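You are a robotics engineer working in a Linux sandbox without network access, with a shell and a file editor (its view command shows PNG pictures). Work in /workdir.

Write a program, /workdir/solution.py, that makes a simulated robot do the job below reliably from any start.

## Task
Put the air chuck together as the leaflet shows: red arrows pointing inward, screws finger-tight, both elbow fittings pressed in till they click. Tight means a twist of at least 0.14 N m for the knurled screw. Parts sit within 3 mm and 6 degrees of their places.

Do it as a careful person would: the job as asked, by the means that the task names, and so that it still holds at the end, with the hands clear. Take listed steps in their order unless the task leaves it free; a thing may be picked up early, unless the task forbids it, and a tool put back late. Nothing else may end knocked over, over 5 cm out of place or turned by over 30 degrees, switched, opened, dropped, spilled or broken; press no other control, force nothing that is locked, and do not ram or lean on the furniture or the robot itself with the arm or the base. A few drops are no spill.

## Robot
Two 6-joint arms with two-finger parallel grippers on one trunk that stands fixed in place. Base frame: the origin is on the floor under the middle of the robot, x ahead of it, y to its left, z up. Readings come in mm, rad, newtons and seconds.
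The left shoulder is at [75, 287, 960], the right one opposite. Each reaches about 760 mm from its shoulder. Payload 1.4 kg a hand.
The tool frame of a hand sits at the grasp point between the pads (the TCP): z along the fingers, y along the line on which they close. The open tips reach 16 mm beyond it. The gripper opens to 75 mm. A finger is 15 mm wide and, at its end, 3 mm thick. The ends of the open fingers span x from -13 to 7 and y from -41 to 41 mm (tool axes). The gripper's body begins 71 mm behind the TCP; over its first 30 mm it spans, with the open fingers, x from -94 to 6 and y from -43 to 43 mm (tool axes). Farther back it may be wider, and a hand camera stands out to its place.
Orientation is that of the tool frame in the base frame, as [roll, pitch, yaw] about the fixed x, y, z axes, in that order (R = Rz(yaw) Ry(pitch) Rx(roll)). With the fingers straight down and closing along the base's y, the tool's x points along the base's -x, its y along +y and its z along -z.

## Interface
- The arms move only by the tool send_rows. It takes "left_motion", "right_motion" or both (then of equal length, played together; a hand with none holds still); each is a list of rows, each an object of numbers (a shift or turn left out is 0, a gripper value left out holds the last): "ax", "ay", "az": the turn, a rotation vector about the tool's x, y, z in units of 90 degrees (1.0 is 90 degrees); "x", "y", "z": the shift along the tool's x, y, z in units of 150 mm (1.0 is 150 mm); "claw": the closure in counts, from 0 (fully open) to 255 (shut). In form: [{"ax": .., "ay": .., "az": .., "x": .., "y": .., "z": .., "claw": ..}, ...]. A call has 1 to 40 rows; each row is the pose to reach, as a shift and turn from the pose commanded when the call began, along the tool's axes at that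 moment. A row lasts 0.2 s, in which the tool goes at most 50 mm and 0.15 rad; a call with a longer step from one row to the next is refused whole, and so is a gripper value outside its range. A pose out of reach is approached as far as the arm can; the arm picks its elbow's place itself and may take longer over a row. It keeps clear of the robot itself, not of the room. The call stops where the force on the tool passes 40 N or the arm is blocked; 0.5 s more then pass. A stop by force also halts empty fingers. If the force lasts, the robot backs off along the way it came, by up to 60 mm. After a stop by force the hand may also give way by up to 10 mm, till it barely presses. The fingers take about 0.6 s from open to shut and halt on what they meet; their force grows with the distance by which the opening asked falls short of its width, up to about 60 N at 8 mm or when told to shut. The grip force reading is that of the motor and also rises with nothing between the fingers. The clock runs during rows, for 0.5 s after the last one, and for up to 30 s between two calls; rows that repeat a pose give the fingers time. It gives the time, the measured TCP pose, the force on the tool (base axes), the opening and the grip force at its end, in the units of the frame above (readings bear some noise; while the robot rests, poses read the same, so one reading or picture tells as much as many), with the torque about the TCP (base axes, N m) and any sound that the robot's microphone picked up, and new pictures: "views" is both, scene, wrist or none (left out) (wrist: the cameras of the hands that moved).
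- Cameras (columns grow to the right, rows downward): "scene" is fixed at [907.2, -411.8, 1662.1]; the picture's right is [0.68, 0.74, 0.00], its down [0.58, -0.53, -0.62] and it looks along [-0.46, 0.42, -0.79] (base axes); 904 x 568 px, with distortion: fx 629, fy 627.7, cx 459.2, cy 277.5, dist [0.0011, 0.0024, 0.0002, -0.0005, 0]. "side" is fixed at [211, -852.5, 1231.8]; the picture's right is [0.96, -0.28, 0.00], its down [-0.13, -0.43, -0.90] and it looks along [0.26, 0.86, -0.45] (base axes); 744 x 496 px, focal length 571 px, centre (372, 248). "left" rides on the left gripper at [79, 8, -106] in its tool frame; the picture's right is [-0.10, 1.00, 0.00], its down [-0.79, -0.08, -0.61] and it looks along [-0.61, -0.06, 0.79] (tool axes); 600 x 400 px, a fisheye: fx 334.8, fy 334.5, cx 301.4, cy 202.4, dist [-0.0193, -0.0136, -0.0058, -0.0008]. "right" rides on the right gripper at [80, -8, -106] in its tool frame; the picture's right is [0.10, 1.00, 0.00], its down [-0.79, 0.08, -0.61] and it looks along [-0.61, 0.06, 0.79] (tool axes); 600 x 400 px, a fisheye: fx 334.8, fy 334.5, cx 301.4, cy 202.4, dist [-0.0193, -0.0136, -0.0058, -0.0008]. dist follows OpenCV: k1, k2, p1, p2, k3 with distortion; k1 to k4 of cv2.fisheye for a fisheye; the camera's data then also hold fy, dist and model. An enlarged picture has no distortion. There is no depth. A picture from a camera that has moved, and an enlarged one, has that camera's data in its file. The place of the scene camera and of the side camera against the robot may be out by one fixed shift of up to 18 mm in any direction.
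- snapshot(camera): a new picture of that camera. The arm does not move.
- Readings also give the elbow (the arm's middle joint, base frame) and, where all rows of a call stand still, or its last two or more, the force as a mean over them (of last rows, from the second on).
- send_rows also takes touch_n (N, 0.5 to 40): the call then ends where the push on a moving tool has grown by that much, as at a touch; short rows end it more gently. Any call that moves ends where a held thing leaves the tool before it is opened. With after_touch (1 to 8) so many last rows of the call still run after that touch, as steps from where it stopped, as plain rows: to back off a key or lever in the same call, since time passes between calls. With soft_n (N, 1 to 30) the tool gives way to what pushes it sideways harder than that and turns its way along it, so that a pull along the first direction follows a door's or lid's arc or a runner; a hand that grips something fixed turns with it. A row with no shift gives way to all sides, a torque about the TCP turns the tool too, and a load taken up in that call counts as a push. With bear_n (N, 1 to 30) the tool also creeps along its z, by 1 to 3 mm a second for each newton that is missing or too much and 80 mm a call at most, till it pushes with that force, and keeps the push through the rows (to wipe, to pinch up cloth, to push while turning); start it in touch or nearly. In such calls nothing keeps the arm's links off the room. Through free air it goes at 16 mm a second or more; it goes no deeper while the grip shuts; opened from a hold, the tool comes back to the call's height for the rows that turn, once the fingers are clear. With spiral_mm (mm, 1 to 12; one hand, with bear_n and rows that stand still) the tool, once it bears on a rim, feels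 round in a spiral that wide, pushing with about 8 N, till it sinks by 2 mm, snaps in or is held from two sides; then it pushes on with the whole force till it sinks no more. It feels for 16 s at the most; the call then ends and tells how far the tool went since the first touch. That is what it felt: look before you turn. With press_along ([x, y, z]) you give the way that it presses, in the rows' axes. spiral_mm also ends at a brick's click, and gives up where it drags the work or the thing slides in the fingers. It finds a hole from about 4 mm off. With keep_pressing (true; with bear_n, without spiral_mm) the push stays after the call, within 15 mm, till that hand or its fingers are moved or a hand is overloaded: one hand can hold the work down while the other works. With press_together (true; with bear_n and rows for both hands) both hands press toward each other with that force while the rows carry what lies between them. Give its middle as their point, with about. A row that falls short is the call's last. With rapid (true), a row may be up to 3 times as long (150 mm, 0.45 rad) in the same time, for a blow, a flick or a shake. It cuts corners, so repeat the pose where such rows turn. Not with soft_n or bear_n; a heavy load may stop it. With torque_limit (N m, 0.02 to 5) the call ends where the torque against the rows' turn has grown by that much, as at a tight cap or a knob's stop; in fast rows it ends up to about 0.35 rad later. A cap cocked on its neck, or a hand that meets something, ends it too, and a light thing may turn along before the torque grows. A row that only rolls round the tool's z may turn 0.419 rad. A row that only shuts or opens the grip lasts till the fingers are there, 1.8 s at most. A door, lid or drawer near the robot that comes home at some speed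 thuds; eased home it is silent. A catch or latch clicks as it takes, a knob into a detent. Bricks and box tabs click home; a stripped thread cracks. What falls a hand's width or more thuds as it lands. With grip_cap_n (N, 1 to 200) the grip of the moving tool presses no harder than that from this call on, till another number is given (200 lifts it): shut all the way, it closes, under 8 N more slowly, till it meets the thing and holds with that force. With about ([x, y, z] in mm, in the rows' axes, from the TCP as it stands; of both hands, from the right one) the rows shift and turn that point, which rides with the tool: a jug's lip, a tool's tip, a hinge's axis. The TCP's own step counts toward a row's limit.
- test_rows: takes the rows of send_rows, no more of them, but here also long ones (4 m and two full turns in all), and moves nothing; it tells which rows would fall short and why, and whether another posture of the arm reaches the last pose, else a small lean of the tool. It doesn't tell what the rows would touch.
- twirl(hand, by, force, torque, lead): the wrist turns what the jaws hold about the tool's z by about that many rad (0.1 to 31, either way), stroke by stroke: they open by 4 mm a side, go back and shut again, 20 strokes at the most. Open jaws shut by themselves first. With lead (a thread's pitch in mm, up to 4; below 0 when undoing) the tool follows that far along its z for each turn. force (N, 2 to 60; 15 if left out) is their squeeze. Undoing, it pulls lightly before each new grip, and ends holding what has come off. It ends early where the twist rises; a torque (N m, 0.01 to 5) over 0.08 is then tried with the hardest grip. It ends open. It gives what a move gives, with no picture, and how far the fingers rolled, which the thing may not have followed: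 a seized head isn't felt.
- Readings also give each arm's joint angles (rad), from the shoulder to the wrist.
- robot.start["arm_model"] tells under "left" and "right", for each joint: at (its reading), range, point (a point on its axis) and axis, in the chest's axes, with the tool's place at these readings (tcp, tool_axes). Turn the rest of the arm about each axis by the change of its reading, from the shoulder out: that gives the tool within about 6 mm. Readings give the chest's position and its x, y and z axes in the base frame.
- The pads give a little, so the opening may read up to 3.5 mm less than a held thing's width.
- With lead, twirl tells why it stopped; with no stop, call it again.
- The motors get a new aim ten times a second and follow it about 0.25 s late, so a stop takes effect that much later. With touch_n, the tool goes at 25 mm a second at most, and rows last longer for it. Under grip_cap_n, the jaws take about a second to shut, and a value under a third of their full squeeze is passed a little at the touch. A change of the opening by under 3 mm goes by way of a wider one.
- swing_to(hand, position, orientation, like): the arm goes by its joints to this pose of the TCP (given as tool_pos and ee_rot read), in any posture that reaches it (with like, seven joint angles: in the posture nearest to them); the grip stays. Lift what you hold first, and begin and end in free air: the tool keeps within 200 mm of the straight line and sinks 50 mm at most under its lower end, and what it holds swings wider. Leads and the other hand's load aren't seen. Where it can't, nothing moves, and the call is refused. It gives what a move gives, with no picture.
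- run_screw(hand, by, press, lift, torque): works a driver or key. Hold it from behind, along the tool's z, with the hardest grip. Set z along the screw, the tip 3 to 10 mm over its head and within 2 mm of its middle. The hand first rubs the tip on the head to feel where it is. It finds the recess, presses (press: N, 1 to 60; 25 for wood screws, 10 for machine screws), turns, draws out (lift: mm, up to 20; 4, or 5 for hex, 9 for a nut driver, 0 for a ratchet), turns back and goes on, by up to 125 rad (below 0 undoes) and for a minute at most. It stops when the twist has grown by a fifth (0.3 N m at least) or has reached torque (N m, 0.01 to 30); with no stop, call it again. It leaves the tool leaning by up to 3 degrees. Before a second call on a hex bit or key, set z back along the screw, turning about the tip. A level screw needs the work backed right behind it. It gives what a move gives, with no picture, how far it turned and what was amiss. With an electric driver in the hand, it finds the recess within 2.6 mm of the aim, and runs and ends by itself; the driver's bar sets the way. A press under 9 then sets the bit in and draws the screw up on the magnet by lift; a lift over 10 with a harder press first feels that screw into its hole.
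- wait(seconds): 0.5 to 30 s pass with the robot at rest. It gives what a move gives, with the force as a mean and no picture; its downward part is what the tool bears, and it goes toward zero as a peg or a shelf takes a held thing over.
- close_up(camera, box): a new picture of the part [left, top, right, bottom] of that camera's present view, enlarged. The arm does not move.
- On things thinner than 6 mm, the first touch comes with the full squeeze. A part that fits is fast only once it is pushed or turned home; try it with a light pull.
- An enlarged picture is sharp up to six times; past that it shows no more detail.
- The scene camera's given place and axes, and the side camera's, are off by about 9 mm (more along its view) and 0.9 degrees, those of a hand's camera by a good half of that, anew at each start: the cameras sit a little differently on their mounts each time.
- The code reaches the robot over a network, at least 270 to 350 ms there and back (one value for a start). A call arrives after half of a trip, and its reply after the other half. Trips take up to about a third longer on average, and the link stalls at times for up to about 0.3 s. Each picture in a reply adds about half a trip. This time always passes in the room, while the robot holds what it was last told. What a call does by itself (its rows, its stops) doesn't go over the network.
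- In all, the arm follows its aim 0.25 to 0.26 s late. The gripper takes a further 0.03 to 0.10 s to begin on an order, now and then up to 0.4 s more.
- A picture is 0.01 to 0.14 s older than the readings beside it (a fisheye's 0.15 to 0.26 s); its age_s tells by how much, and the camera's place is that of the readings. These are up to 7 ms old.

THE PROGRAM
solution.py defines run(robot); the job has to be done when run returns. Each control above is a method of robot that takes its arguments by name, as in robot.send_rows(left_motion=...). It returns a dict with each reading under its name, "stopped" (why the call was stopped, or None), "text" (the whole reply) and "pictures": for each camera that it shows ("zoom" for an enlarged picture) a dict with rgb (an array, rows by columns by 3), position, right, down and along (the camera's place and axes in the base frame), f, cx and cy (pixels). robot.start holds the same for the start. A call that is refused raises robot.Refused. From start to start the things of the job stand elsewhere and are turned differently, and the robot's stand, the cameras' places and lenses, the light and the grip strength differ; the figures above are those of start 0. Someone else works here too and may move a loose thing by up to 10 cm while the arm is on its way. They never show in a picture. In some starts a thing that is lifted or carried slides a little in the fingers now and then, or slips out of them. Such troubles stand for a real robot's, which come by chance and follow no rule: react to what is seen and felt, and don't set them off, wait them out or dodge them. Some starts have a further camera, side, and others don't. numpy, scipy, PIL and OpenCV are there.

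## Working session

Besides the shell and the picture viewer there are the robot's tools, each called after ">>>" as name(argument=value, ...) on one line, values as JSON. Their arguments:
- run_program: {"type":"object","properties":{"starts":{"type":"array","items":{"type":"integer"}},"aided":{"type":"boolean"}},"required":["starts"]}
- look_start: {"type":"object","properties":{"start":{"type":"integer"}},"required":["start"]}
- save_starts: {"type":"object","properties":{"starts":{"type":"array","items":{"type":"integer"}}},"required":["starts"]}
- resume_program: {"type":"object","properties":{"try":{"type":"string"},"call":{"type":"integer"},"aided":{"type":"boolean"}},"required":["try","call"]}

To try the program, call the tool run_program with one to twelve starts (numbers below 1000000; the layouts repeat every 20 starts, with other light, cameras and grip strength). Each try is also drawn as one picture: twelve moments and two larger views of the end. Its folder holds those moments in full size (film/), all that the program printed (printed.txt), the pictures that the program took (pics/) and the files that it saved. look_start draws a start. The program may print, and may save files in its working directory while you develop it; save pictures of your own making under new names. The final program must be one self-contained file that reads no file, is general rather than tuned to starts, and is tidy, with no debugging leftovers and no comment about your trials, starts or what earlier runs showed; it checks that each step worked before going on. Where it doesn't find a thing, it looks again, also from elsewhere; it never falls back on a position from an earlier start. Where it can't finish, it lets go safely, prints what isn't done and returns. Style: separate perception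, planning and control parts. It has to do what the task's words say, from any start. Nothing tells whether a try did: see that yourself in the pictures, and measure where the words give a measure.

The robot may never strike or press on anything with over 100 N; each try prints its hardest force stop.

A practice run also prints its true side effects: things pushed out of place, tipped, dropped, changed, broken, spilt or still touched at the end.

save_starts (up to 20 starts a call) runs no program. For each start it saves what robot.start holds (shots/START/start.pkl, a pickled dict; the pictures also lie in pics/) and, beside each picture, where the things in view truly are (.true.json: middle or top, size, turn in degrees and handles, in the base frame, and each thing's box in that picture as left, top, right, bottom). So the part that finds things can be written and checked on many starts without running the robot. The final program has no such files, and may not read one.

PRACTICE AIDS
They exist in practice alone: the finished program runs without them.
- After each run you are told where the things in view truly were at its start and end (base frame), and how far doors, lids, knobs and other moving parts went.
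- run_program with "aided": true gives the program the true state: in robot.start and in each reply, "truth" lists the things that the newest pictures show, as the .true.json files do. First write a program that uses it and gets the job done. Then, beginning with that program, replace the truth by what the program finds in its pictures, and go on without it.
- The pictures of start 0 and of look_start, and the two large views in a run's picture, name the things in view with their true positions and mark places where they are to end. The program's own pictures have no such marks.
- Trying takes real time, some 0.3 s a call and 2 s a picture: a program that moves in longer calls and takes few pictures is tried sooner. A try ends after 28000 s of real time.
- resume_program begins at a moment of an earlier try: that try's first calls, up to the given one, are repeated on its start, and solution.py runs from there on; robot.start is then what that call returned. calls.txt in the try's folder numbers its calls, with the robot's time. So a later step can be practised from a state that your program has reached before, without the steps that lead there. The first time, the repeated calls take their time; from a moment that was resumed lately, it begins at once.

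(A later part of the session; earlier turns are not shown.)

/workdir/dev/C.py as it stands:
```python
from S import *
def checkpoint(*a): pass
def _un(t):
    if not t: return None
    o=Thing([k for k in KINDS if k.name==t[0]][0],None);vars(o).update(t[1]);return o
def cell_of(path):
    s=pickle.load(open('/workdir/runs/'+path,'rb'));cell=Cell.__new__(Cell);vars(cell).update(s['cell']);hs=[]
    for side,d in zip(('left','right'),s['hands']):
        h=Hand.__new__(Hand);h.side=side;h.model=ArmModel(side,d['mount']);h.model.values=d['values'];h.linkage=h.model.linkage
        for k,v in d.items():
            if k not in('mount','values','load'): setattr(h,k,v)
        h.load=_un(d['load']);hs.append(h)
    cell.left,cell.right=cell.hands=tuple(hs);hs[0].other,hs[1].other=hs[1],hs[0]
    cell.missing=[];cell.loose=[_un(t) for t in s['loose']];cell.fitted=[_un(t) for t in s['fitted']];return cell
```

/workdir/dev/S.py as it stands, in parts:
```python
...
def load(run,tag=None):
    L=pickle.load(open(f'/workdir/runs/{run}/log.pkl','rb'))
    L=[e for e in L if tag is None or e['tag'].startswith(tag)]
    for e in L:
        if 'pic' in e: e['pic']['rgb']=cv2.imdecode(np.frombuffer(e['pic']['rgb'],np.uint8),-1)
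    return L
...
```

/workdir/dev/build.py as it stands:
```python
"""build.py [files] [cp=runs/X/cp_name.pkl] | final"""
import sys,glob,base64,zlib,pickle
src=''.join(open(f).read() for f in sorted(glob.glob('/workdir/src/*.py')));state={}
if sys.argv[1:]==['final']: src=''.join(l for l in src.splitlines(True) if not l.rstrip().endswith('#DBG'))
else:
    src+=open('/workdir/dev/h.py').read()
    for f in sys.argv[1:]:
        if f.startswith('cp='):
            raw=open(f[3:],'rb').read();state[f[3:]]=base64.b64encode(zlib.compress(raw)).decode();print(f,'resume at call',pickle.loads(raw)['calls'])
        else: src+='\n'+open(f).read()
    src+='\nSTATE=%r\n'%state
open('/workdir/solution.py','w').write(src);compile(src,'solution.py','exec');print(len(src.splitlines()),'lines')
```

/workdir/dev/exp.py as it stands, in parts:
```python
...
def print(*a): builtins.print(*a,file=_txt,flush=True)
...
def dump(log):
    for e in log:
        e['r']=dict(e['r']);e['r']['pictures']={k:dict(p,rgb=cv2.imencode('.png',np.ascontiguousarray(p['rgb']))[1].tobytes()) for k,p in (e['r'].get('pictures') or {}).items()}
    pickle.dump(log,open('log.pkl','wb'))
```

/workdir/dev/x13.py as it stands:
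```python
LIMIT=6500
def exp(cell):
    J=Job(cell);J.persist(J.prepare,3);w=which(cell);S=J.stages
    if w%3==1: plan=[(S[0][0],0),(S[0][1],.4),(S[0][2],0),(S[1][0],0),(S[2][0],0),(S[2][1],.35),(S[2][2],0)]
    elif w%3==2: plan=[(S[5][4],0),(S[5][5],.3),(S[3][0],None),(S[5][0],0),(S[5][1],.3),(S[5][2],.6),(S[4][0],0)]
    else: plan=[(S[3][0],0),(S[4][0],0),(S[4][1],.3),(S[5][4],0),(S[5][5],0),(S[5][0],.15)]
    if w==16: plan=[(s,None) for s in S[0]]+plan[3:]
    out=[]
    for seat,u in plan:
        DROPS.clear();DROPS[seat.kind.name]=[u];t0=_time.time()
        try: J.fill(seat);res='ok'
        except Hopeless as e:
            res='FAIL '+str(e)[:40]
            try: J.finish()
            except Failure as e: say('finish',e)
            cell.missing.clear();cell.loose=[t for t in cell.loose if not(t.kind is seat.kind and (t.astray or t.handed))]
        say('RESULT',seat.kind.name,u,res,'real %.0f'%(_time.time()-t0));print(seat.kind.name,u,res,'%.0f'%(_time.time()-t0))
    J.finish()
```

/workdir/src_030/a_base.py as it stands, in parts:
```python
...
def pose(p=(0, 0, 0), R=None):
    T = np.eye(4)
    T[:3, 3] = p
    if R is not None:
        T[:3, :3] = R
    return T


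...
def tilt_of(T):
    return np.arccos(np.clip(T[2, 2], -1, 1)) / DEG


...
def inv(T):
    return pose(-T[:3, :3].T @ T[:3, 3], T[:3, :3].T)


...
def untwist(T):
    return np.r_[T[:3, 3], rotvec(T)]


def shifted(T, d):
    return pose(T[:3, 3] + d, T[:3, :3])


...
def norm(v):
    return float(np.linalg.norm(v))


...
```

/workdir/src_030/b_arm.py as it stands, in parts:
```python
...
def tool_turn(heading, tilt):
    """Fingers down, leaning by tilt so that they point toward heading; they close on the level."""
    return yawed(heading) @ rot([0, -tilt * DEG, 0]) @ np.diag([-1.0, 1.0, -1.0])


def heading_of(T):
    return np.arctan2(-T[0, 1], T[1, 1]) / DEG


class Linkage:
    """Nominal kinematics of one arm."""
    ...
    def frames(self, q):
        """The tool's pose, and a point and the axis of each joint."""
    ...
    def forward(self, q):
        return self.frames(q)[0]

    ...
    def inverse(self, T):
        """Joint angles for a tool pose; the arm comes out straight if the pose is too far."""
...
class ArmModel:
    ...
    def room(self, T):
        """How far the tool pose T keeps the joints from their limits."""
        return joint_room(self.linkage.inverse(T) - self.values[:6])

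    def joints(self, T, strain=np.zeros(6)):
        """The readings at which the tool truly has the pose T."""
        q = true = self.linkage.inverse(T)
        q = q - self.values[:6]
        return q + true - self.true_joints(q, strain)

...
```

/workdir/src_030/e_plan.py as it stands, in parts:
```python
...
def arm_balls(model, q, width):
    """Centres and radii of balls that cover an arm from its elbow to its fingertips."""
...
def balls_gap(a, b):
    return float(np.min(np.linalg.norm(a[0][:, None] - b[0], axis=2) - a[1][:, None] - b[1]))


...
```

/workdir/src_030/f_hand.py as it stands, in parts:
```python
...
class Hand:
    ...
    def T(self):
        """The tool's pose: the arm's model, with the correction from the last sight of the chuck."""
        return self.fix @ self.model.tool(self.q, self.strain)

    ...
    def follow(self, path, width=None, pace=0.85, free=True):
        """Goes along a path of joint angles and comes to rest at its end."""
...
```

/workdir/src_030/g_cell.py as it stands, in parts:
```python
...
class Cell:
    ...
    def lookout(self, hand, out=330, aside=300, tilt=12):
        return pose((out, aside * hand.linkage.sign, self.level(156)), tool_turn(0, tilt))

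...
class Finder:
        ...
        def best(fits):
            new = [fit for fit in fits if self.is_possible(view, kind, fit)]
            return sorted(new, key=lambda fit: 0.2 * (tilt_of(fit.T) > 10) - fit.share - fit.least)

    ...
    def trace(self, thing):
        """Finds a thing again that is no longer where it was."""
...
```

```bash
cd /workdir; head -c 600 runs/030_start187/calls.txt; echo; cat > dev/m1.py <<'EOF'
from C import *
# ball gap in the final state of 187 (from the trace), and the smallest gaps of states that were NOT refused
c=cell_of('030_start187/cp_n16.pkl')
tr=pickle.load(open('/workdir/runs/030_start187/trace.pkl','rb'))
print(len(tr),tr[-1]['side'],tr[-1]['q'],c.left.q)
for h in c.hands: print(h.side,h.model.values[:6]*1e3,h.T[:3,3],heading_of(h.T),180-tilt_of(h.T))
EOF
cd dev; python m1.py; ls ../runs/030_start187/pics | tail -3; ls ../runs/030_start187/film
```

```text
1 3.8 s send_rows
2 7.9 s send_rows
3 9.2 s send_rows
4 9.5 s close_up
5 12.7 s send_rows
6 13.1 s close_up
7 17.9 s send_rows
8 18.4 s close_up
9 25.6 s send_rows
10 25.9 s close_up
11 33.6 s send_rows
12 33.9 s close_up
13 39.6 s send_rows
14 39.9 s close_up
15 42.3 s swing_to
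16 46.3 s send_rows
17 46.6 s close_up
18 52.2 s send_rows
19 52.6 s close_up
20 58.4 s send_rows
21 59.7 s send_rows
22 60.0 s close_up
23 63.2 s send_rows
24 63.6 s close_up
25 68.5 s send_rows
26 68.9 s close_up
27 75.8 s send_rows
28 76.2 s close_up
29 83.6 s send_rows
30 84.0 s close_up
31 89.8 s send_rows
32 90.2
366 right [-0.15  0.27  2.26  0.2   1.52 -0.1 ] [ 0.22  0.77  0.83  1.38  0.99 -1.32]
left [-12.15  -7.65   5.44   6.24  -3.45   3.57] [509.69 147.58 966.4 ] -89.35777054557514 34.097792895983446
right [ 10.49 -11.12   5.89 -15.67   6.08  16.2 ] [515.74   4.63 859.62] -0.3641937168110462 30.794781563900386
997_zoom.png
999_zoom.json
999_zoom.png
00_0s.png
01_59s.png
02_117s.png
03_287s.png
04_456s.png
05_710s.png
06_974s.png
07_1208s.png
08_1493s.png
09_2050s.png
10_2536s.png
11_3036s.png
```

```bash
cd /workdir; cat > dev/m2.py <<'EOF'
from C import *
import random
L=Linkage('left');qs=[]
for f in glob.glob('/workdir/runs/030_start*/trace.pkl'):
    for e in pickle.load(open(f,'rb')):
        if e['side']=='left' and not e['load']:
            T=L.forward(e['q'])
            if T[1,3]<200 and T[2,3]>895 and T[0,3]>330: qs.append(e['q'])
keep=[np.array([0.22,0.77,0.83,1.38,0.99,-1.32])]
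while len(keep)<14:
    keep.append(max(qs,key=lambda q:min(norm(q-k) for k in keep)))
for q in keep: T=L.forward(q);print(q,T[:3,3],round(heading_of(T)),round(180-tilt_of(T)))
open('x14.py','w').write('POSES=%r\n'%[q.round(3).tolist() for q in keep]+'''
def exp(cell):
    rng=np.random.default_rng(1);l,r=cell.hands;out=[];robot=l.robot
    r.follow([r.joints(cell.lookout(r))],75)
    for q in POSES:
        l.follow([l.joints(cell.lookout(l,330,300,12))],75);l.follow([np.array(q)],75)
        n=0
        while n<22:
            T=pose((rng.uniform(400,620),rng.uniform(-40,120),rng.uniform(810,980)),tool_turn(rng.uniform(-40,90),rng.uniform(5,50)))
            A=shifted(T,[rng.uniform(-60,60),-200,rng.uniform(-40,40)])
            P=[shifted(A,(T-A)[:3,3]*u) for u in np.linspace(0,1,38)]
            if min(r.model.room(p) for p in P[::6])<0.02: continue
            g=[balls_gap(arm_balls(r.model,r.linkage.inverse(p),75),l.balls) for p in (P[0],P[-1])]
            if g[0]<60 or g[1]>10: continue
            n+=1;base=inv(r.linkage.forward(r.aim))
            rows=[dict(zip(('x','y','z','ax','ay','az'),map(float,untwist(base@p)/np.repeat([150,np.pi/2],3)))) for p in P]
            try: t=robot.r.test_rows(right_motion=rows)['text']
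            except robot.Refused as e: t='REFUSED '+str(e)
            out.append(dict(l=l.q,aim=l.aim,P=P,text=t))
    pickle.dump(out,open('probe.pkl','wb'))
''')
EOF
cd dev; python m2.py; cd ..; python dev/build.py dev/x14.py
```

```text
[ 0.22  0.77  0.83  1.38  0.99 -1.32] [514.04 141.48 967.25] -91 34
[0.83 0.3  1.83 0.31 1.96 0.38] [403.37  -5.82 926.62] -17 45
[ 0.25  0.15  2.01  0.48  0.87 -0.97] [409.96 126.78 925.01] -79 48
[0.61 0.86 0.75 1.28 1.66 0.53] [456.22  11.81 936.99] -5 15
[ 0.43  0.53  1.16  1.12  1.43 -0.25] [457.35 104.1  976.14] -41 21
[ 0.84  0.76  1.03  1.4   1.65 -1.04] [379.61  20.77 920.99] -108 5
[ 0.48  0.21  1.95  0.22  1.32 -0.23] [441.74  66.71 933.17] -47 46
[ 0.07  0.46  1.59  1.03  0.78 -1.45] [445.51 184.88 914.99] -89 46
[ 0.23  0.66  1.27  0.79  0.89 -0.81] [524.69 108.13 924.02] -71 45
[0.6  0.57 1.35 0.89 1.72 0.39] [436.68  50.1  914.13] -11 21
[ 0.42  0.95  0.74  1.14  1.26 -0.87] [538.58  66.59 905.48] -76 25
[ 0.34  0.33  1.68  0.48  1.09 -0.57] [479.44  92.56 951.97] -61 45
[ 0.54  0.14  1.78  0.59  1.6  -0.01] [418.46  90.61 975.48] -30 36
[0.52 0.83 0.8  1.28 1.55 0.01] [471.01  60.7  937.51] -30 13
2718 lines
```

>>> run_program(starts=[187])

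```text
start 187: the program ran to its end; ended at 268 s after 337 calls; force stops 0; side effects: none; picture: runs/031_start187/film.png
truly, at the start (base frame, mm): green spring middle [410.0, 403.0, 768.0], turned -90.0 degrees; green spring middle [410.0, 348.0, 768.0], turned -90.0 degrees; green spring middle [410.0, 293.0, 768.0], turned -90.0 degrees; bronze piston middle [674.0, 404.0, 748.0], turned -91.0 degrees; wedge slide middle [434.0, 233.0, 764.0], turned 4.0 degrees; wedge slide middle [435.0, 181.0, 764.0], turned -4.0 degrees; red seal ring middle [630.0, 245.0, 757.0], turned -99.0 degrees; chuck cover middle [629.0, -220.0, 759.0], turned -69.0 degrees; locating block middle [407.0, -166.0, 769.0], turned 0.0 degrees; locating block middle [405.0, -209.0, 769.0], turned -6.0 degrees; locating block middle [402.0, -253.0, 769.0], turned 0.0 degrees; locating block middle [399.0, -297.0, 770.0], turned -6.0 degrees; knurled screw middle [462.0, -184.0, 761.0], turned -93.0 degrees; knurled screw middle [458.0, -254.0, 761.0], turned -93.0 degrees; knurled screw middle [454.0, -324.0, 761.0], turned -93.0 degrees; knurled screw middle [450.0, -393.0, 761.0], turned -93.0 degrees
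truly, at the end (base frame, mm): green spring middle [410.0, 403.0, 768.0], turned -90.0 degrees; green spring middle [410.0, 348.0, 768.0], turned -90.0 degrees; green spring middle [410.0, 293.0, 768.0], turned -90.0 degrees; bronze piston middle [674.0, 404.0, 748.0], turned -91.0 degrees; wedge slide middle [434.0, 233.0, 764.0], turned 4.0 degrees; wedge slide middle [435.0, 181.0, 764.0], turned -4.0 degrees; red seal ring middle [630.0, 245.0, 757.0], turned -99.0 degrees; chuck cover middle [629.0, -220.0, 759.0], turned -69.0 degrees; locating block middle [407.0, -166.0, 769.0], turned 0.0 degrees; locating block middle [405.0, -209.0, 769.0], turned -6.0 degrees; locating block middle [402.0, -253.0, 769.0], turned 0.0 degrees; locating block middle [399.0, -297.0, 770.0], turned -6.0 degrees; knurled screw middle [462.0, -184.0, 761.0], turned -93.0 degrees; knurled screw middle [458.0, -254.0, 761.0], turned -93.0 degrees; knurled screw middle [454.0, -324.0, 761.0], turned -93.0 degrees; knurled screw middle [450.0, -393.0, 761.0], turned -93.0 degrees
```

```bash
cd /workdir; cat > dev/m3.py <<'EOF'
from C import *
import re
D=pickle.load(open('/workdir/runs/031_start187/probe.pkl','rb'))
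for d in D[:4]: print(d['text'][:400].replace('\n',' | '))
EOF
cd dev; python m3.py
```

```text
every row is in reach
every row is in reach
right hand would fall short: row 30, 31, 32, 33, 34, 35, 36, 37, 38 (row 30: the arm would meet the other arm; short by 5.0 mm and 0.0 rad; no clear posture reaches the last pose from here; it does with the tool turned by [0.489, 0.105, 0.14] rad about the base axes)
right hand would fall short: row 30, 31, 32, 33, 34, 35, 36, 37, 38 (row 30: the arm would meet the other arm; short by 7.0 mm and 0.0 rad; no clear posture reaches the last pose from here; it does with the tool turned by [-0.105, -0.192, -0.122] rad about the base axes)
```

```bash
cd /workdir; cat > dev/m3.py <<'EOF'
from C import *
import re,collections
D=pickle.load(open('/workdir/runs/031_start187/probe.pkl','rb'))
c=cell_of('030_start187/cp_n16.pkl')
for h in c.hands: h.model.values[:6]=0
S=[];free=[]
for d in D:
    m=re.search(r'row (\d+): the arm would meet the other arm',d['text'])
    if m and int(m[1])>1:
        k=int(m[1])-1;q=c.right.linkage.inverse(d['P'][k]);q0=c.right.linkage.inverse(d['P'][k-1])
        S.append((d['l'],q,q0))
    elif 'every row' in d['text']: free.append((d['l'],c.right.linkage.inverse(d['P'][-1])))
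print(len(D),len(S),len(free))
names='f+ f- m+ m- b+ b- body1 body2 cam stalk wrist a0 a1 a2 a3 elbow'.split()
R=[]
for l,q,q0 in S:
    a,b=arm_balls(c.left.model,l,75),arm_balls(c.right.model,(q+q0)/2,75)
    G=np.linalg.norm(a[0][:,None]-b[0],axis=2)-a[1][:,None]-b[1];i,j=np.unravel_index(G.argmin(),G.shape)
    R.append((G.min(),names[i],names[j]))
R.sort(reverse=True)
print(np.percentile([r[0] for r in R],[0,10,50,75,90,97,100]))
for r in R[:25]: print('%.0f'%r[0],*r[1:],end=' | ')
pickle.dump((S,free),open('probe_s.pkl','wb'))
EOF
cd dev; python m3.py
```

```text
308 193 115
[-83.42 -51.06  -5.27   8.65  29.96  35.8   43.66]
44 m- b+ | 41 b+ body1 | 41 b- wrist | 38 body1 a0 | 37 b- wrist | 36 b+ m+ | 36 wrist a2 | 35 body1 a0 | 35 wrist a1 | 35 wrist a1 | 33 b- b+ | 33 f- body1 | 33 b+ wrist | 32 f- b+ | 32 f- body1 | 32 wrist a2 | 32 f- b+ | 31 m- b+ | 31 m- b+ | 31 b- wrist | 27 b- wrist | 27 b+ body1 | 25 f- body1 | 24 b- body1 | 22 b- wrist | 
```

```bash
cd /workdir; cat > dev/m4.py <<'EOF'
from C import *
from scipy.optimize import minimize,least_squares
S,free=pickle.load(open('probe_s.pkl','rb'))
Ls,Rs=Linkage('left'),Linkage('right')
FL=[Ls.frames(l) for l,q,q0 in S];FR=[Rs.frames((q+q0)/2) for l,q,q0 in S]
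TL,TR=np.array([f[0] for f in FL]),np.array([f[0] for f in FR]);PL,PR=np.array([f[1] for f in FL]),np.array([f[1] for f in FR])
def balls(T,P,x):
    h=np.array([(x[0],x[1],x[2]),(x[0],-x[1],x[2]),(x[4],x[5],x[6]),(x[4],-x[5],x[6]),(x[8],0,x[9]),(x[11],0,x[12])])
    C=np.concatenate([np.einsum('nij,kj->nki',T[:,:3,:3],h)+T[:,None,:3,3],P[:,4:5],P[:,3:4]+(P[:,2:3]-P[:,3:4])*np.linspace(0,1,5)[:,None]],1)
    return C,np.array([x[3],x[3],x[7],x[7],x[10],x[13],x[14],x[15],x[16],x[16],x[16],x[16]])
def gaps(x):
    (A,r),(B,_)=balls(TL,PL,x),balls(TR,PR,x)
    return (np.linalg.norm(A[:,:,None]-B[:,None],axis=3)-r[:,None]-r).min((1,2))
x0=np.array([-5,30,-10,30,-40,30,-65,55,-44,-100,65,-44,-145,55,55,55,50.])
rng=np.random.default_rng(0);best=None
for k in range(12):
    s=least_squares(lambda x:np.r_[gaps(x),(x-x0)*.05],x0+rng.normal(0,10,len(x0))*(k>0),loss='soft_l1',f_scale=3)
    if best is None or s.cost<best.cost: best=s
print(best.x.round());print(np.percentile(gaps(best.x),[0,3,10,50,90,97,100]))
EOF
cd dev; timeout 500 python m4.py
```

```text
[-18. 102.  78.  22.  31.  37. -57.  14. -39. -31.  21. -69. -83.  11.  65.  66.  73.]
[-28.79 -20.52 -13.1    0.01  10.04  15.27  25.59]
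```

```bash
cd /workdir; cat > dev/m4.py <<'EOF'
from C import *
from scipy.optimize import minimize,least_squares
S,free=pickle.load(open('probe_s.pkl','rb'))
Ls,Rs=Linkage('left'),Linkage('right')
FL=[Ls.frames(l) for l,q,q0 in S];FR=[Rs.frames((q+q0)/2) for l,q,q0 in S]
TL,TR=np.array([f[0] for f in FL]),np.array([f[0] for f in FR]);PL,PR=np.array([f[1] for f in FL]),np.array([f[1] for f in FR])
def balls(T,P,x):
    H=x[:-4].reshape(-1,4);h=np.vstack([H[:,:3],H[:,:3]*[1,-1,1]])
    C=np.concatenate([np.einsum('nij,kj->nki',T[:,:3,:3],h)+T[:,None,:3,3],P[:,4:5],P[:,3:4]+(P[:,2:3]-P[:,3:4])*np.linspace(0,1,5)[:,None]],1)
    return C,np.r_[H[:,3],H[:,3],x[-4],x[-3],x[-2],x[-2],x[-2],x[-1]]
def gaps(x):
    (A,r),(B,_)=balls(TL,PL,x),balls(TR,PR,x)
    return (np.linalg.norm(A[:,:,None]-B[:,None],axis=3)-r[:,None]-r).min((1,2))
x0=np.array([0,37,5,25, -15,37,-25,35, -40,30,-65,50, -44,0,-100,55, -44,0,-145,50, 60,0,-112,10, 55,60,60,60.])
rng=np.random.default_rng(0);res=[]
for k in range(10):
    s=least_squares(lambda x:np.r_[gaps(x),(x-x0)*.1],x0+rng.normal(0,15,len(x0))*(k>0),loss='soft_l1',f_scale=3,max_nfev=60)
    res.append(s)
for s in sorted(res,key=lambda s:s.cost)[:3]:
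    print(round(s.cost));print(s.x[:-4].reshape(-1,4).round().tolist(),s.x[-4:].round());print(np.percentile(gaps(s.x),[0,3,10,50,90,97,100]))
EOF
cd dev; timeout 550 python m4.py
```

```text
2545
[[-52.0, 67.0, 24.0, 19.0], [2.0, 55.0, -102.0, 15.0], [-72.0, 39.0, -83.0, 15.0], [-67.0, 62.0, -144.0, 13.0], [-37.0, -0.0, -144.0, 11.0], [55.0, -34.0, -149.0, 13.0]] [10. 69. 60. 60.]
[-33.71 -15.42  -9.49  -0.02   9.54  14.    21.79]
2694
[[-26.0, 85.0, 74.0, 20.0], [-17.0, 41.0, 13.0, 10.0], [-47.0, 43.0, -56.0, 14.0], [-58.0, 0.0, -39.0, 6.0], [-46.0, -3.0, -149.0, 46.0], [76.0, -17.0, -94.0, 9.0]] [64. 67. 67. 60.]
[-26.97 -18.14  -9.54  -0.31  10.68  16.22  26.28]
2802
[[-78.0, 71.0, -42.0, 24.0], [-42.0, 58.0, -109.0, 11.0], [31.0, 79.0, -52.0, 13.0], [-40.0, -10.0, -96.0, -1.0], [-95.0, 41.0, -161.0, 15.0], [99.0, -99.0, -126.0, 17.0]] [22. 23. 56. 60.]
[-24.97 -17.13 -10.69   0.01  10.54  20.14  32.74]
```

```bash
cd /workdir; grep FAILURE runs/030_start*/log.txt | grep -v "187/" | sed 's/runs.030_start//; s/.log.txt//; s/FAILURE//' | cut -c1-90; W=150 N=75 dev/L 030_start182 "SEAT slide" "register|path gap|CHECKPOINT|trim off"
```

```text
182:[176 519]  the slide is not where it was 
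182:[261 726]  the slide is not seen at its seat 
183:[248 683]  the slide is not in its place 
183:[264 722]  the fingers do not get to the slide 
184:[93 282]  the spring is not where it was 
184:[242 687]  the slide is not in its place 
186:[148 436]  the piston is not where it was 
186:[220 620]  the slide is not in its place 
186:[233 654]  the left arm fell short 
189:[117 341]  the spring is not where it was 
189:[299 802]  the slide is not in its place 
189:[337 902]  something is in the way beside the cover 
189:[346 937]  there is no place to watch from 
189:[348 942]  there is no place to watch from 
196:[249 661]  the slide does not go in 
196:[296 750]  the slide is not in its place 
196:[305 776]  something is in the way beside the slide 
196:[306 780]  no grip takes the slide to its seat 
196:[320 838]  something is in the way beside the slide 
196:[324 849]  the slide is not in its place 
196:[324 849]  no grip takes the slide to its seat 
197:[247 669]  stopped in row 8 (left hand): the held thing left the tool; the commanded p
197:[335 930]  something is in the way beside the cover 
197:[345 971]  there is no place to watch from 
197:[347 976]  there is no place to watch from 
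198:[43 140]  the spring is not where it was 
199:[93 280]  something is in the way beside the spring 
199:[870 2576]  stopped in row 9 (right hand): the held thing left the tool; the commanded
174 === SEAT slide [0. 41.3 -12.7] 
174 PLAN slide left True tilt 32 hd -90 -0 [0. 2.5 6.3] 52 spare 7.0 7.0 up [0. -0. 1.] [0. 0. 1.]
176 look slide share 0.40 141 moved [4.3 -3.61 -1.47] yaw 0.0
176 FAILURE the slide is not where it was 
179 survey ('ring', 0.78, 609.0, 212.0, 751.0, 0) ('cover', 0.84, 623.0, -263.0, 751.0, -169) ('screw', 0.95, 433.0, -410.0, 743.0, 0) ('screw', 0.94,
179 PLAN slide left True tilt 44 hd -90 -0 [0. 2.5 6.3] 52 spare 7.0 7.0 up [0. -0. 1.] [0. -0. 1.]
181 look slide share 0.95 146 moved [4.68 -2.27 -1. ] yaw -1.0
184 look slide share 0.86 145 moved [-0.1 -2.47 0.2 ] yaw -1.1
184 grasp off [-1.95 1. 0.03] [-0.01 -0.24 -0.06]
187 look slide share 0.92 146 moved [-0.32 -1.34 -0.47] yaw -1.0
187 grasp off [-0.39 -1.25 2.03] [0.27 0.03 -0.14]
190 look slide share 0.86 145 moved [0.35 -0.95 0.32] yaw -1.3
190 grasp off [-1.85 0.9 -1.08] [0.05 0.07 0.31]
191 gripped 51.2
196 measure share 0.76 170 change [0.04 0.49 -0.06 -0.57 -0.33 0.18]
197 approach off [0.33 0.64] turn [0.26 -0.05 -0.06] height 5.7
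199 measure share 0.77 169 change [-0.05 0.06 -0.01 0.35 0.12 0.01]
202 landed [1.42 -1.51 0.76] [-0.11 -0.85 1.05]
203 swayed [-0.07 -0.9 -0.21] [-0.42 -0.87 1.37]
204 swayed [-0.56 -0.89 -0.38] [-0.79 -1.02 1.6 ]
205 swayed [1.85 -3.37 -0.17] [-1.39 -1.22 2.03]
209 measure share 0.78 168 change [-0.03 -0.35 -0.05 -0.13 0.01 -0.08]
210 approach off [-0.96 0.2 ] turn [-0.06 0.06 0.03] height 5.3
212 measure share 0.79 170 change [-0.03 0.3 -0.03 -0.82 0.31 -0.04]
214 landed [0.61 0.69 -0.36] [-0.35 -0.33 0.07]
215 swayed [0.99 0.25 -0.73] [-0.07 -0.46 0.23]
216 swayed [0.73 -0.01 -3.78] [0.08 -0.68 0.49]
217 bedded [0.73 -0.33 -0.35] [0.17 -0.96 0.56]
218 snug [0.26 -0.63 -0.47] [0.07 -1.25 0.12]
224 INSPECT slide 2 share 0.95 274 [-1.36 -0.09 -0.08 -0.26 -1.08 0.75]
224 === SEAT slide [0. -41.3 -12.7] 
224 PLAN slide left True tilt 36 hd 97 -0 [0. -2.5 6.3] 52 spare 7.0 7.0 up [-0. 0. 1.] [-0. -0. 1.]
226 look slide share 1.01 146 moved [2.36 -0.55 1.78] yaw 6.9
229 look slide share 1.04 146 moved [0.13 -1.48 0.43] yaw 7.1
229 grasp off [0.25 -1.76 -1.44] [0.07 0.12 -0.32]
232 look slide share 1.05 145 moved [0.3 0.12 -0.32] yaw 7.3
232 grasp off [-1.05 3.08 -0.53] [-0.44 0.09 0.07]
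235 look slide share 1.03 146 moved [0.33 -0.39 0.63] yaw 7.2
235 grasp off [-1.44 -0.67 -0.06] [0.09 -0.04 0.04]
236 gripped 50.8
242 measure share 0.82 218 change [0.11 -0.74 0.32 -2.04 -0.1 -0.33]
243 approach off [-0.43 0.19] turn [0.06 0.29 0.14] height 6.6
245 measure share 0.82 201 change [-0.02 0.42 -0.22 0.43 0.09 -0.32]
249 landed [0.81 1.53 4.65] [0.7 0.34 -0.56]
250 swayed [-3.8 0.66 -9.79] [0.27 1.12 -0.16]
251 bedded [-2.92 1.12 -4.66] [0.16 1.64 0.18]
254 unwedged [3.48 3.6 11.46]
255 snug [14.1 3.15 13.21] [1.51 -0.4 0.08]
261 INSPECT slide 2 share -0.02 249 [2.49 -0.8 0.88 4.18 -0.57 175.05]
261 FAILURE the slide is not seen at its seat 
264 seek slide [556.86 -40.35 796.55] 70
267 seek slide [556.86 -40.35 796.55] 120 0.81/0.79 [592. -125. 745.] [0.02 0.01 -1. ] 0.64/0.60 [606. -123. 749.] [-0.92 -0.39 -0.05]
269 confirm 0.06/0.03 122 [579.97 -104.64 762.68] [0.01 -0.02 -1. ] moved [-12.42 19.93 17.98]
272 seek slide [556.86 -40.35 796.55] 120
275 seek slide [556.86 -40.35 796.55] 170
277 survey ('ring', 0.78, 609.0, 212.0, 751.0, 0) ('cover', 0.84, 623.0, -263.0, 751.0, -169) ('screw', 0.95, 433.0, -410.0, 743.0, 0) ('screw', 0.94,
279 survey ('ring', 0.78, 609.0, 212.0, 751.0, 0) ('cover', 0.84, 623.0, -263.0, 751.0, -169) ('screw', 0.95, 433.0, -410.0, 743.0, 0) ('screw', 0.94,
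281 survey ('ring', 0.78, 609.0, 212.0, 751.0, 0) ('cover', 0.84, 623.0, -263.0, 751.0, -169) ('screw', 0.95, 433.0, -410.0, 743.0, 0) ('screw', 0.94,
283 survey ('ring', 0.78, 609.0, 212.0, 751.0, 0) ('cover', 0.84, 623.0, -263.0, 751.0, -169) ('screw', 0.95, 433.0, -410.0, 743.0, 0) ('screw', 0.94,
285 survey ('ring', 0.78, 609.0, 212.0, 751.0, 0) ('cover', 0.84, 623.0, -263.0, 751.0, -169) ('screw', 0.95, 433.0, -410.0, 743.0, 0) ('screw', 0.94,
287 survey ('ring', 0.78, 609.0, 212.0, 751.0, 0) ('cover', 0.84, 623.0, -263.0, 751.0, -169) ('screw', 0.95, 433.0, -410.0, 743.0, 0) ('screw', 0.94,
290 seek slide [556.87 0. 0. ] 110
292 seek slide [380 0 0] 110
294 seek slide [700 0 0] 110
297 seek slide [556.87 200. 0. ] 110
299 seek slide [380 200 0] 110 0.66/0.62 [299. 266. 764.] [-0.01 1. -0.03] 0.66/0.62 [299. 266. 764.] [-0.01 1. -0.03]
301 confirm 0.13/0.03 122 [313.95 266.91 789.07] [-0.03 1. 0.04] moved [14.46 0.87 25. ]
303 seek slide [700 200 0] 110 0.63/0.58 [801. 109. 745.] [-0.06 0.99 0.1 ]
305 confirm -0.16/0.11 158 [784.1 107.37 750.72] [-0.09 0.99 0.12] moved [-16.87 -2.09 5.76]
308 seek slide [556.87 -200. 0. ] 110
310 seek slide [380 -200 0] 110
312 seek slide [700 -200 0] 110 0.64/0.60 [781. -117. 746.] [0.02 0.03 -1. ] 0.64/0.60 [781. -117. 746.] [0.02 0.03 -1. ]
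314 confirm 0.38/0.19 113 [769.79 -98.55 751.69] [-0.17 0.13 -0.98] moved [-11.09 18.89 5.4 ]
317 seek slide [556.87 400. 0. ] 110 0.70/0.52 [474. 460. 747.] [0.99 0.05 0.16]
319 confirm 0.55/0.12 169 [475.35 459.69 753.52] [0.98 0.06 -0.16] moved [1.14 0.16 6.81]
```

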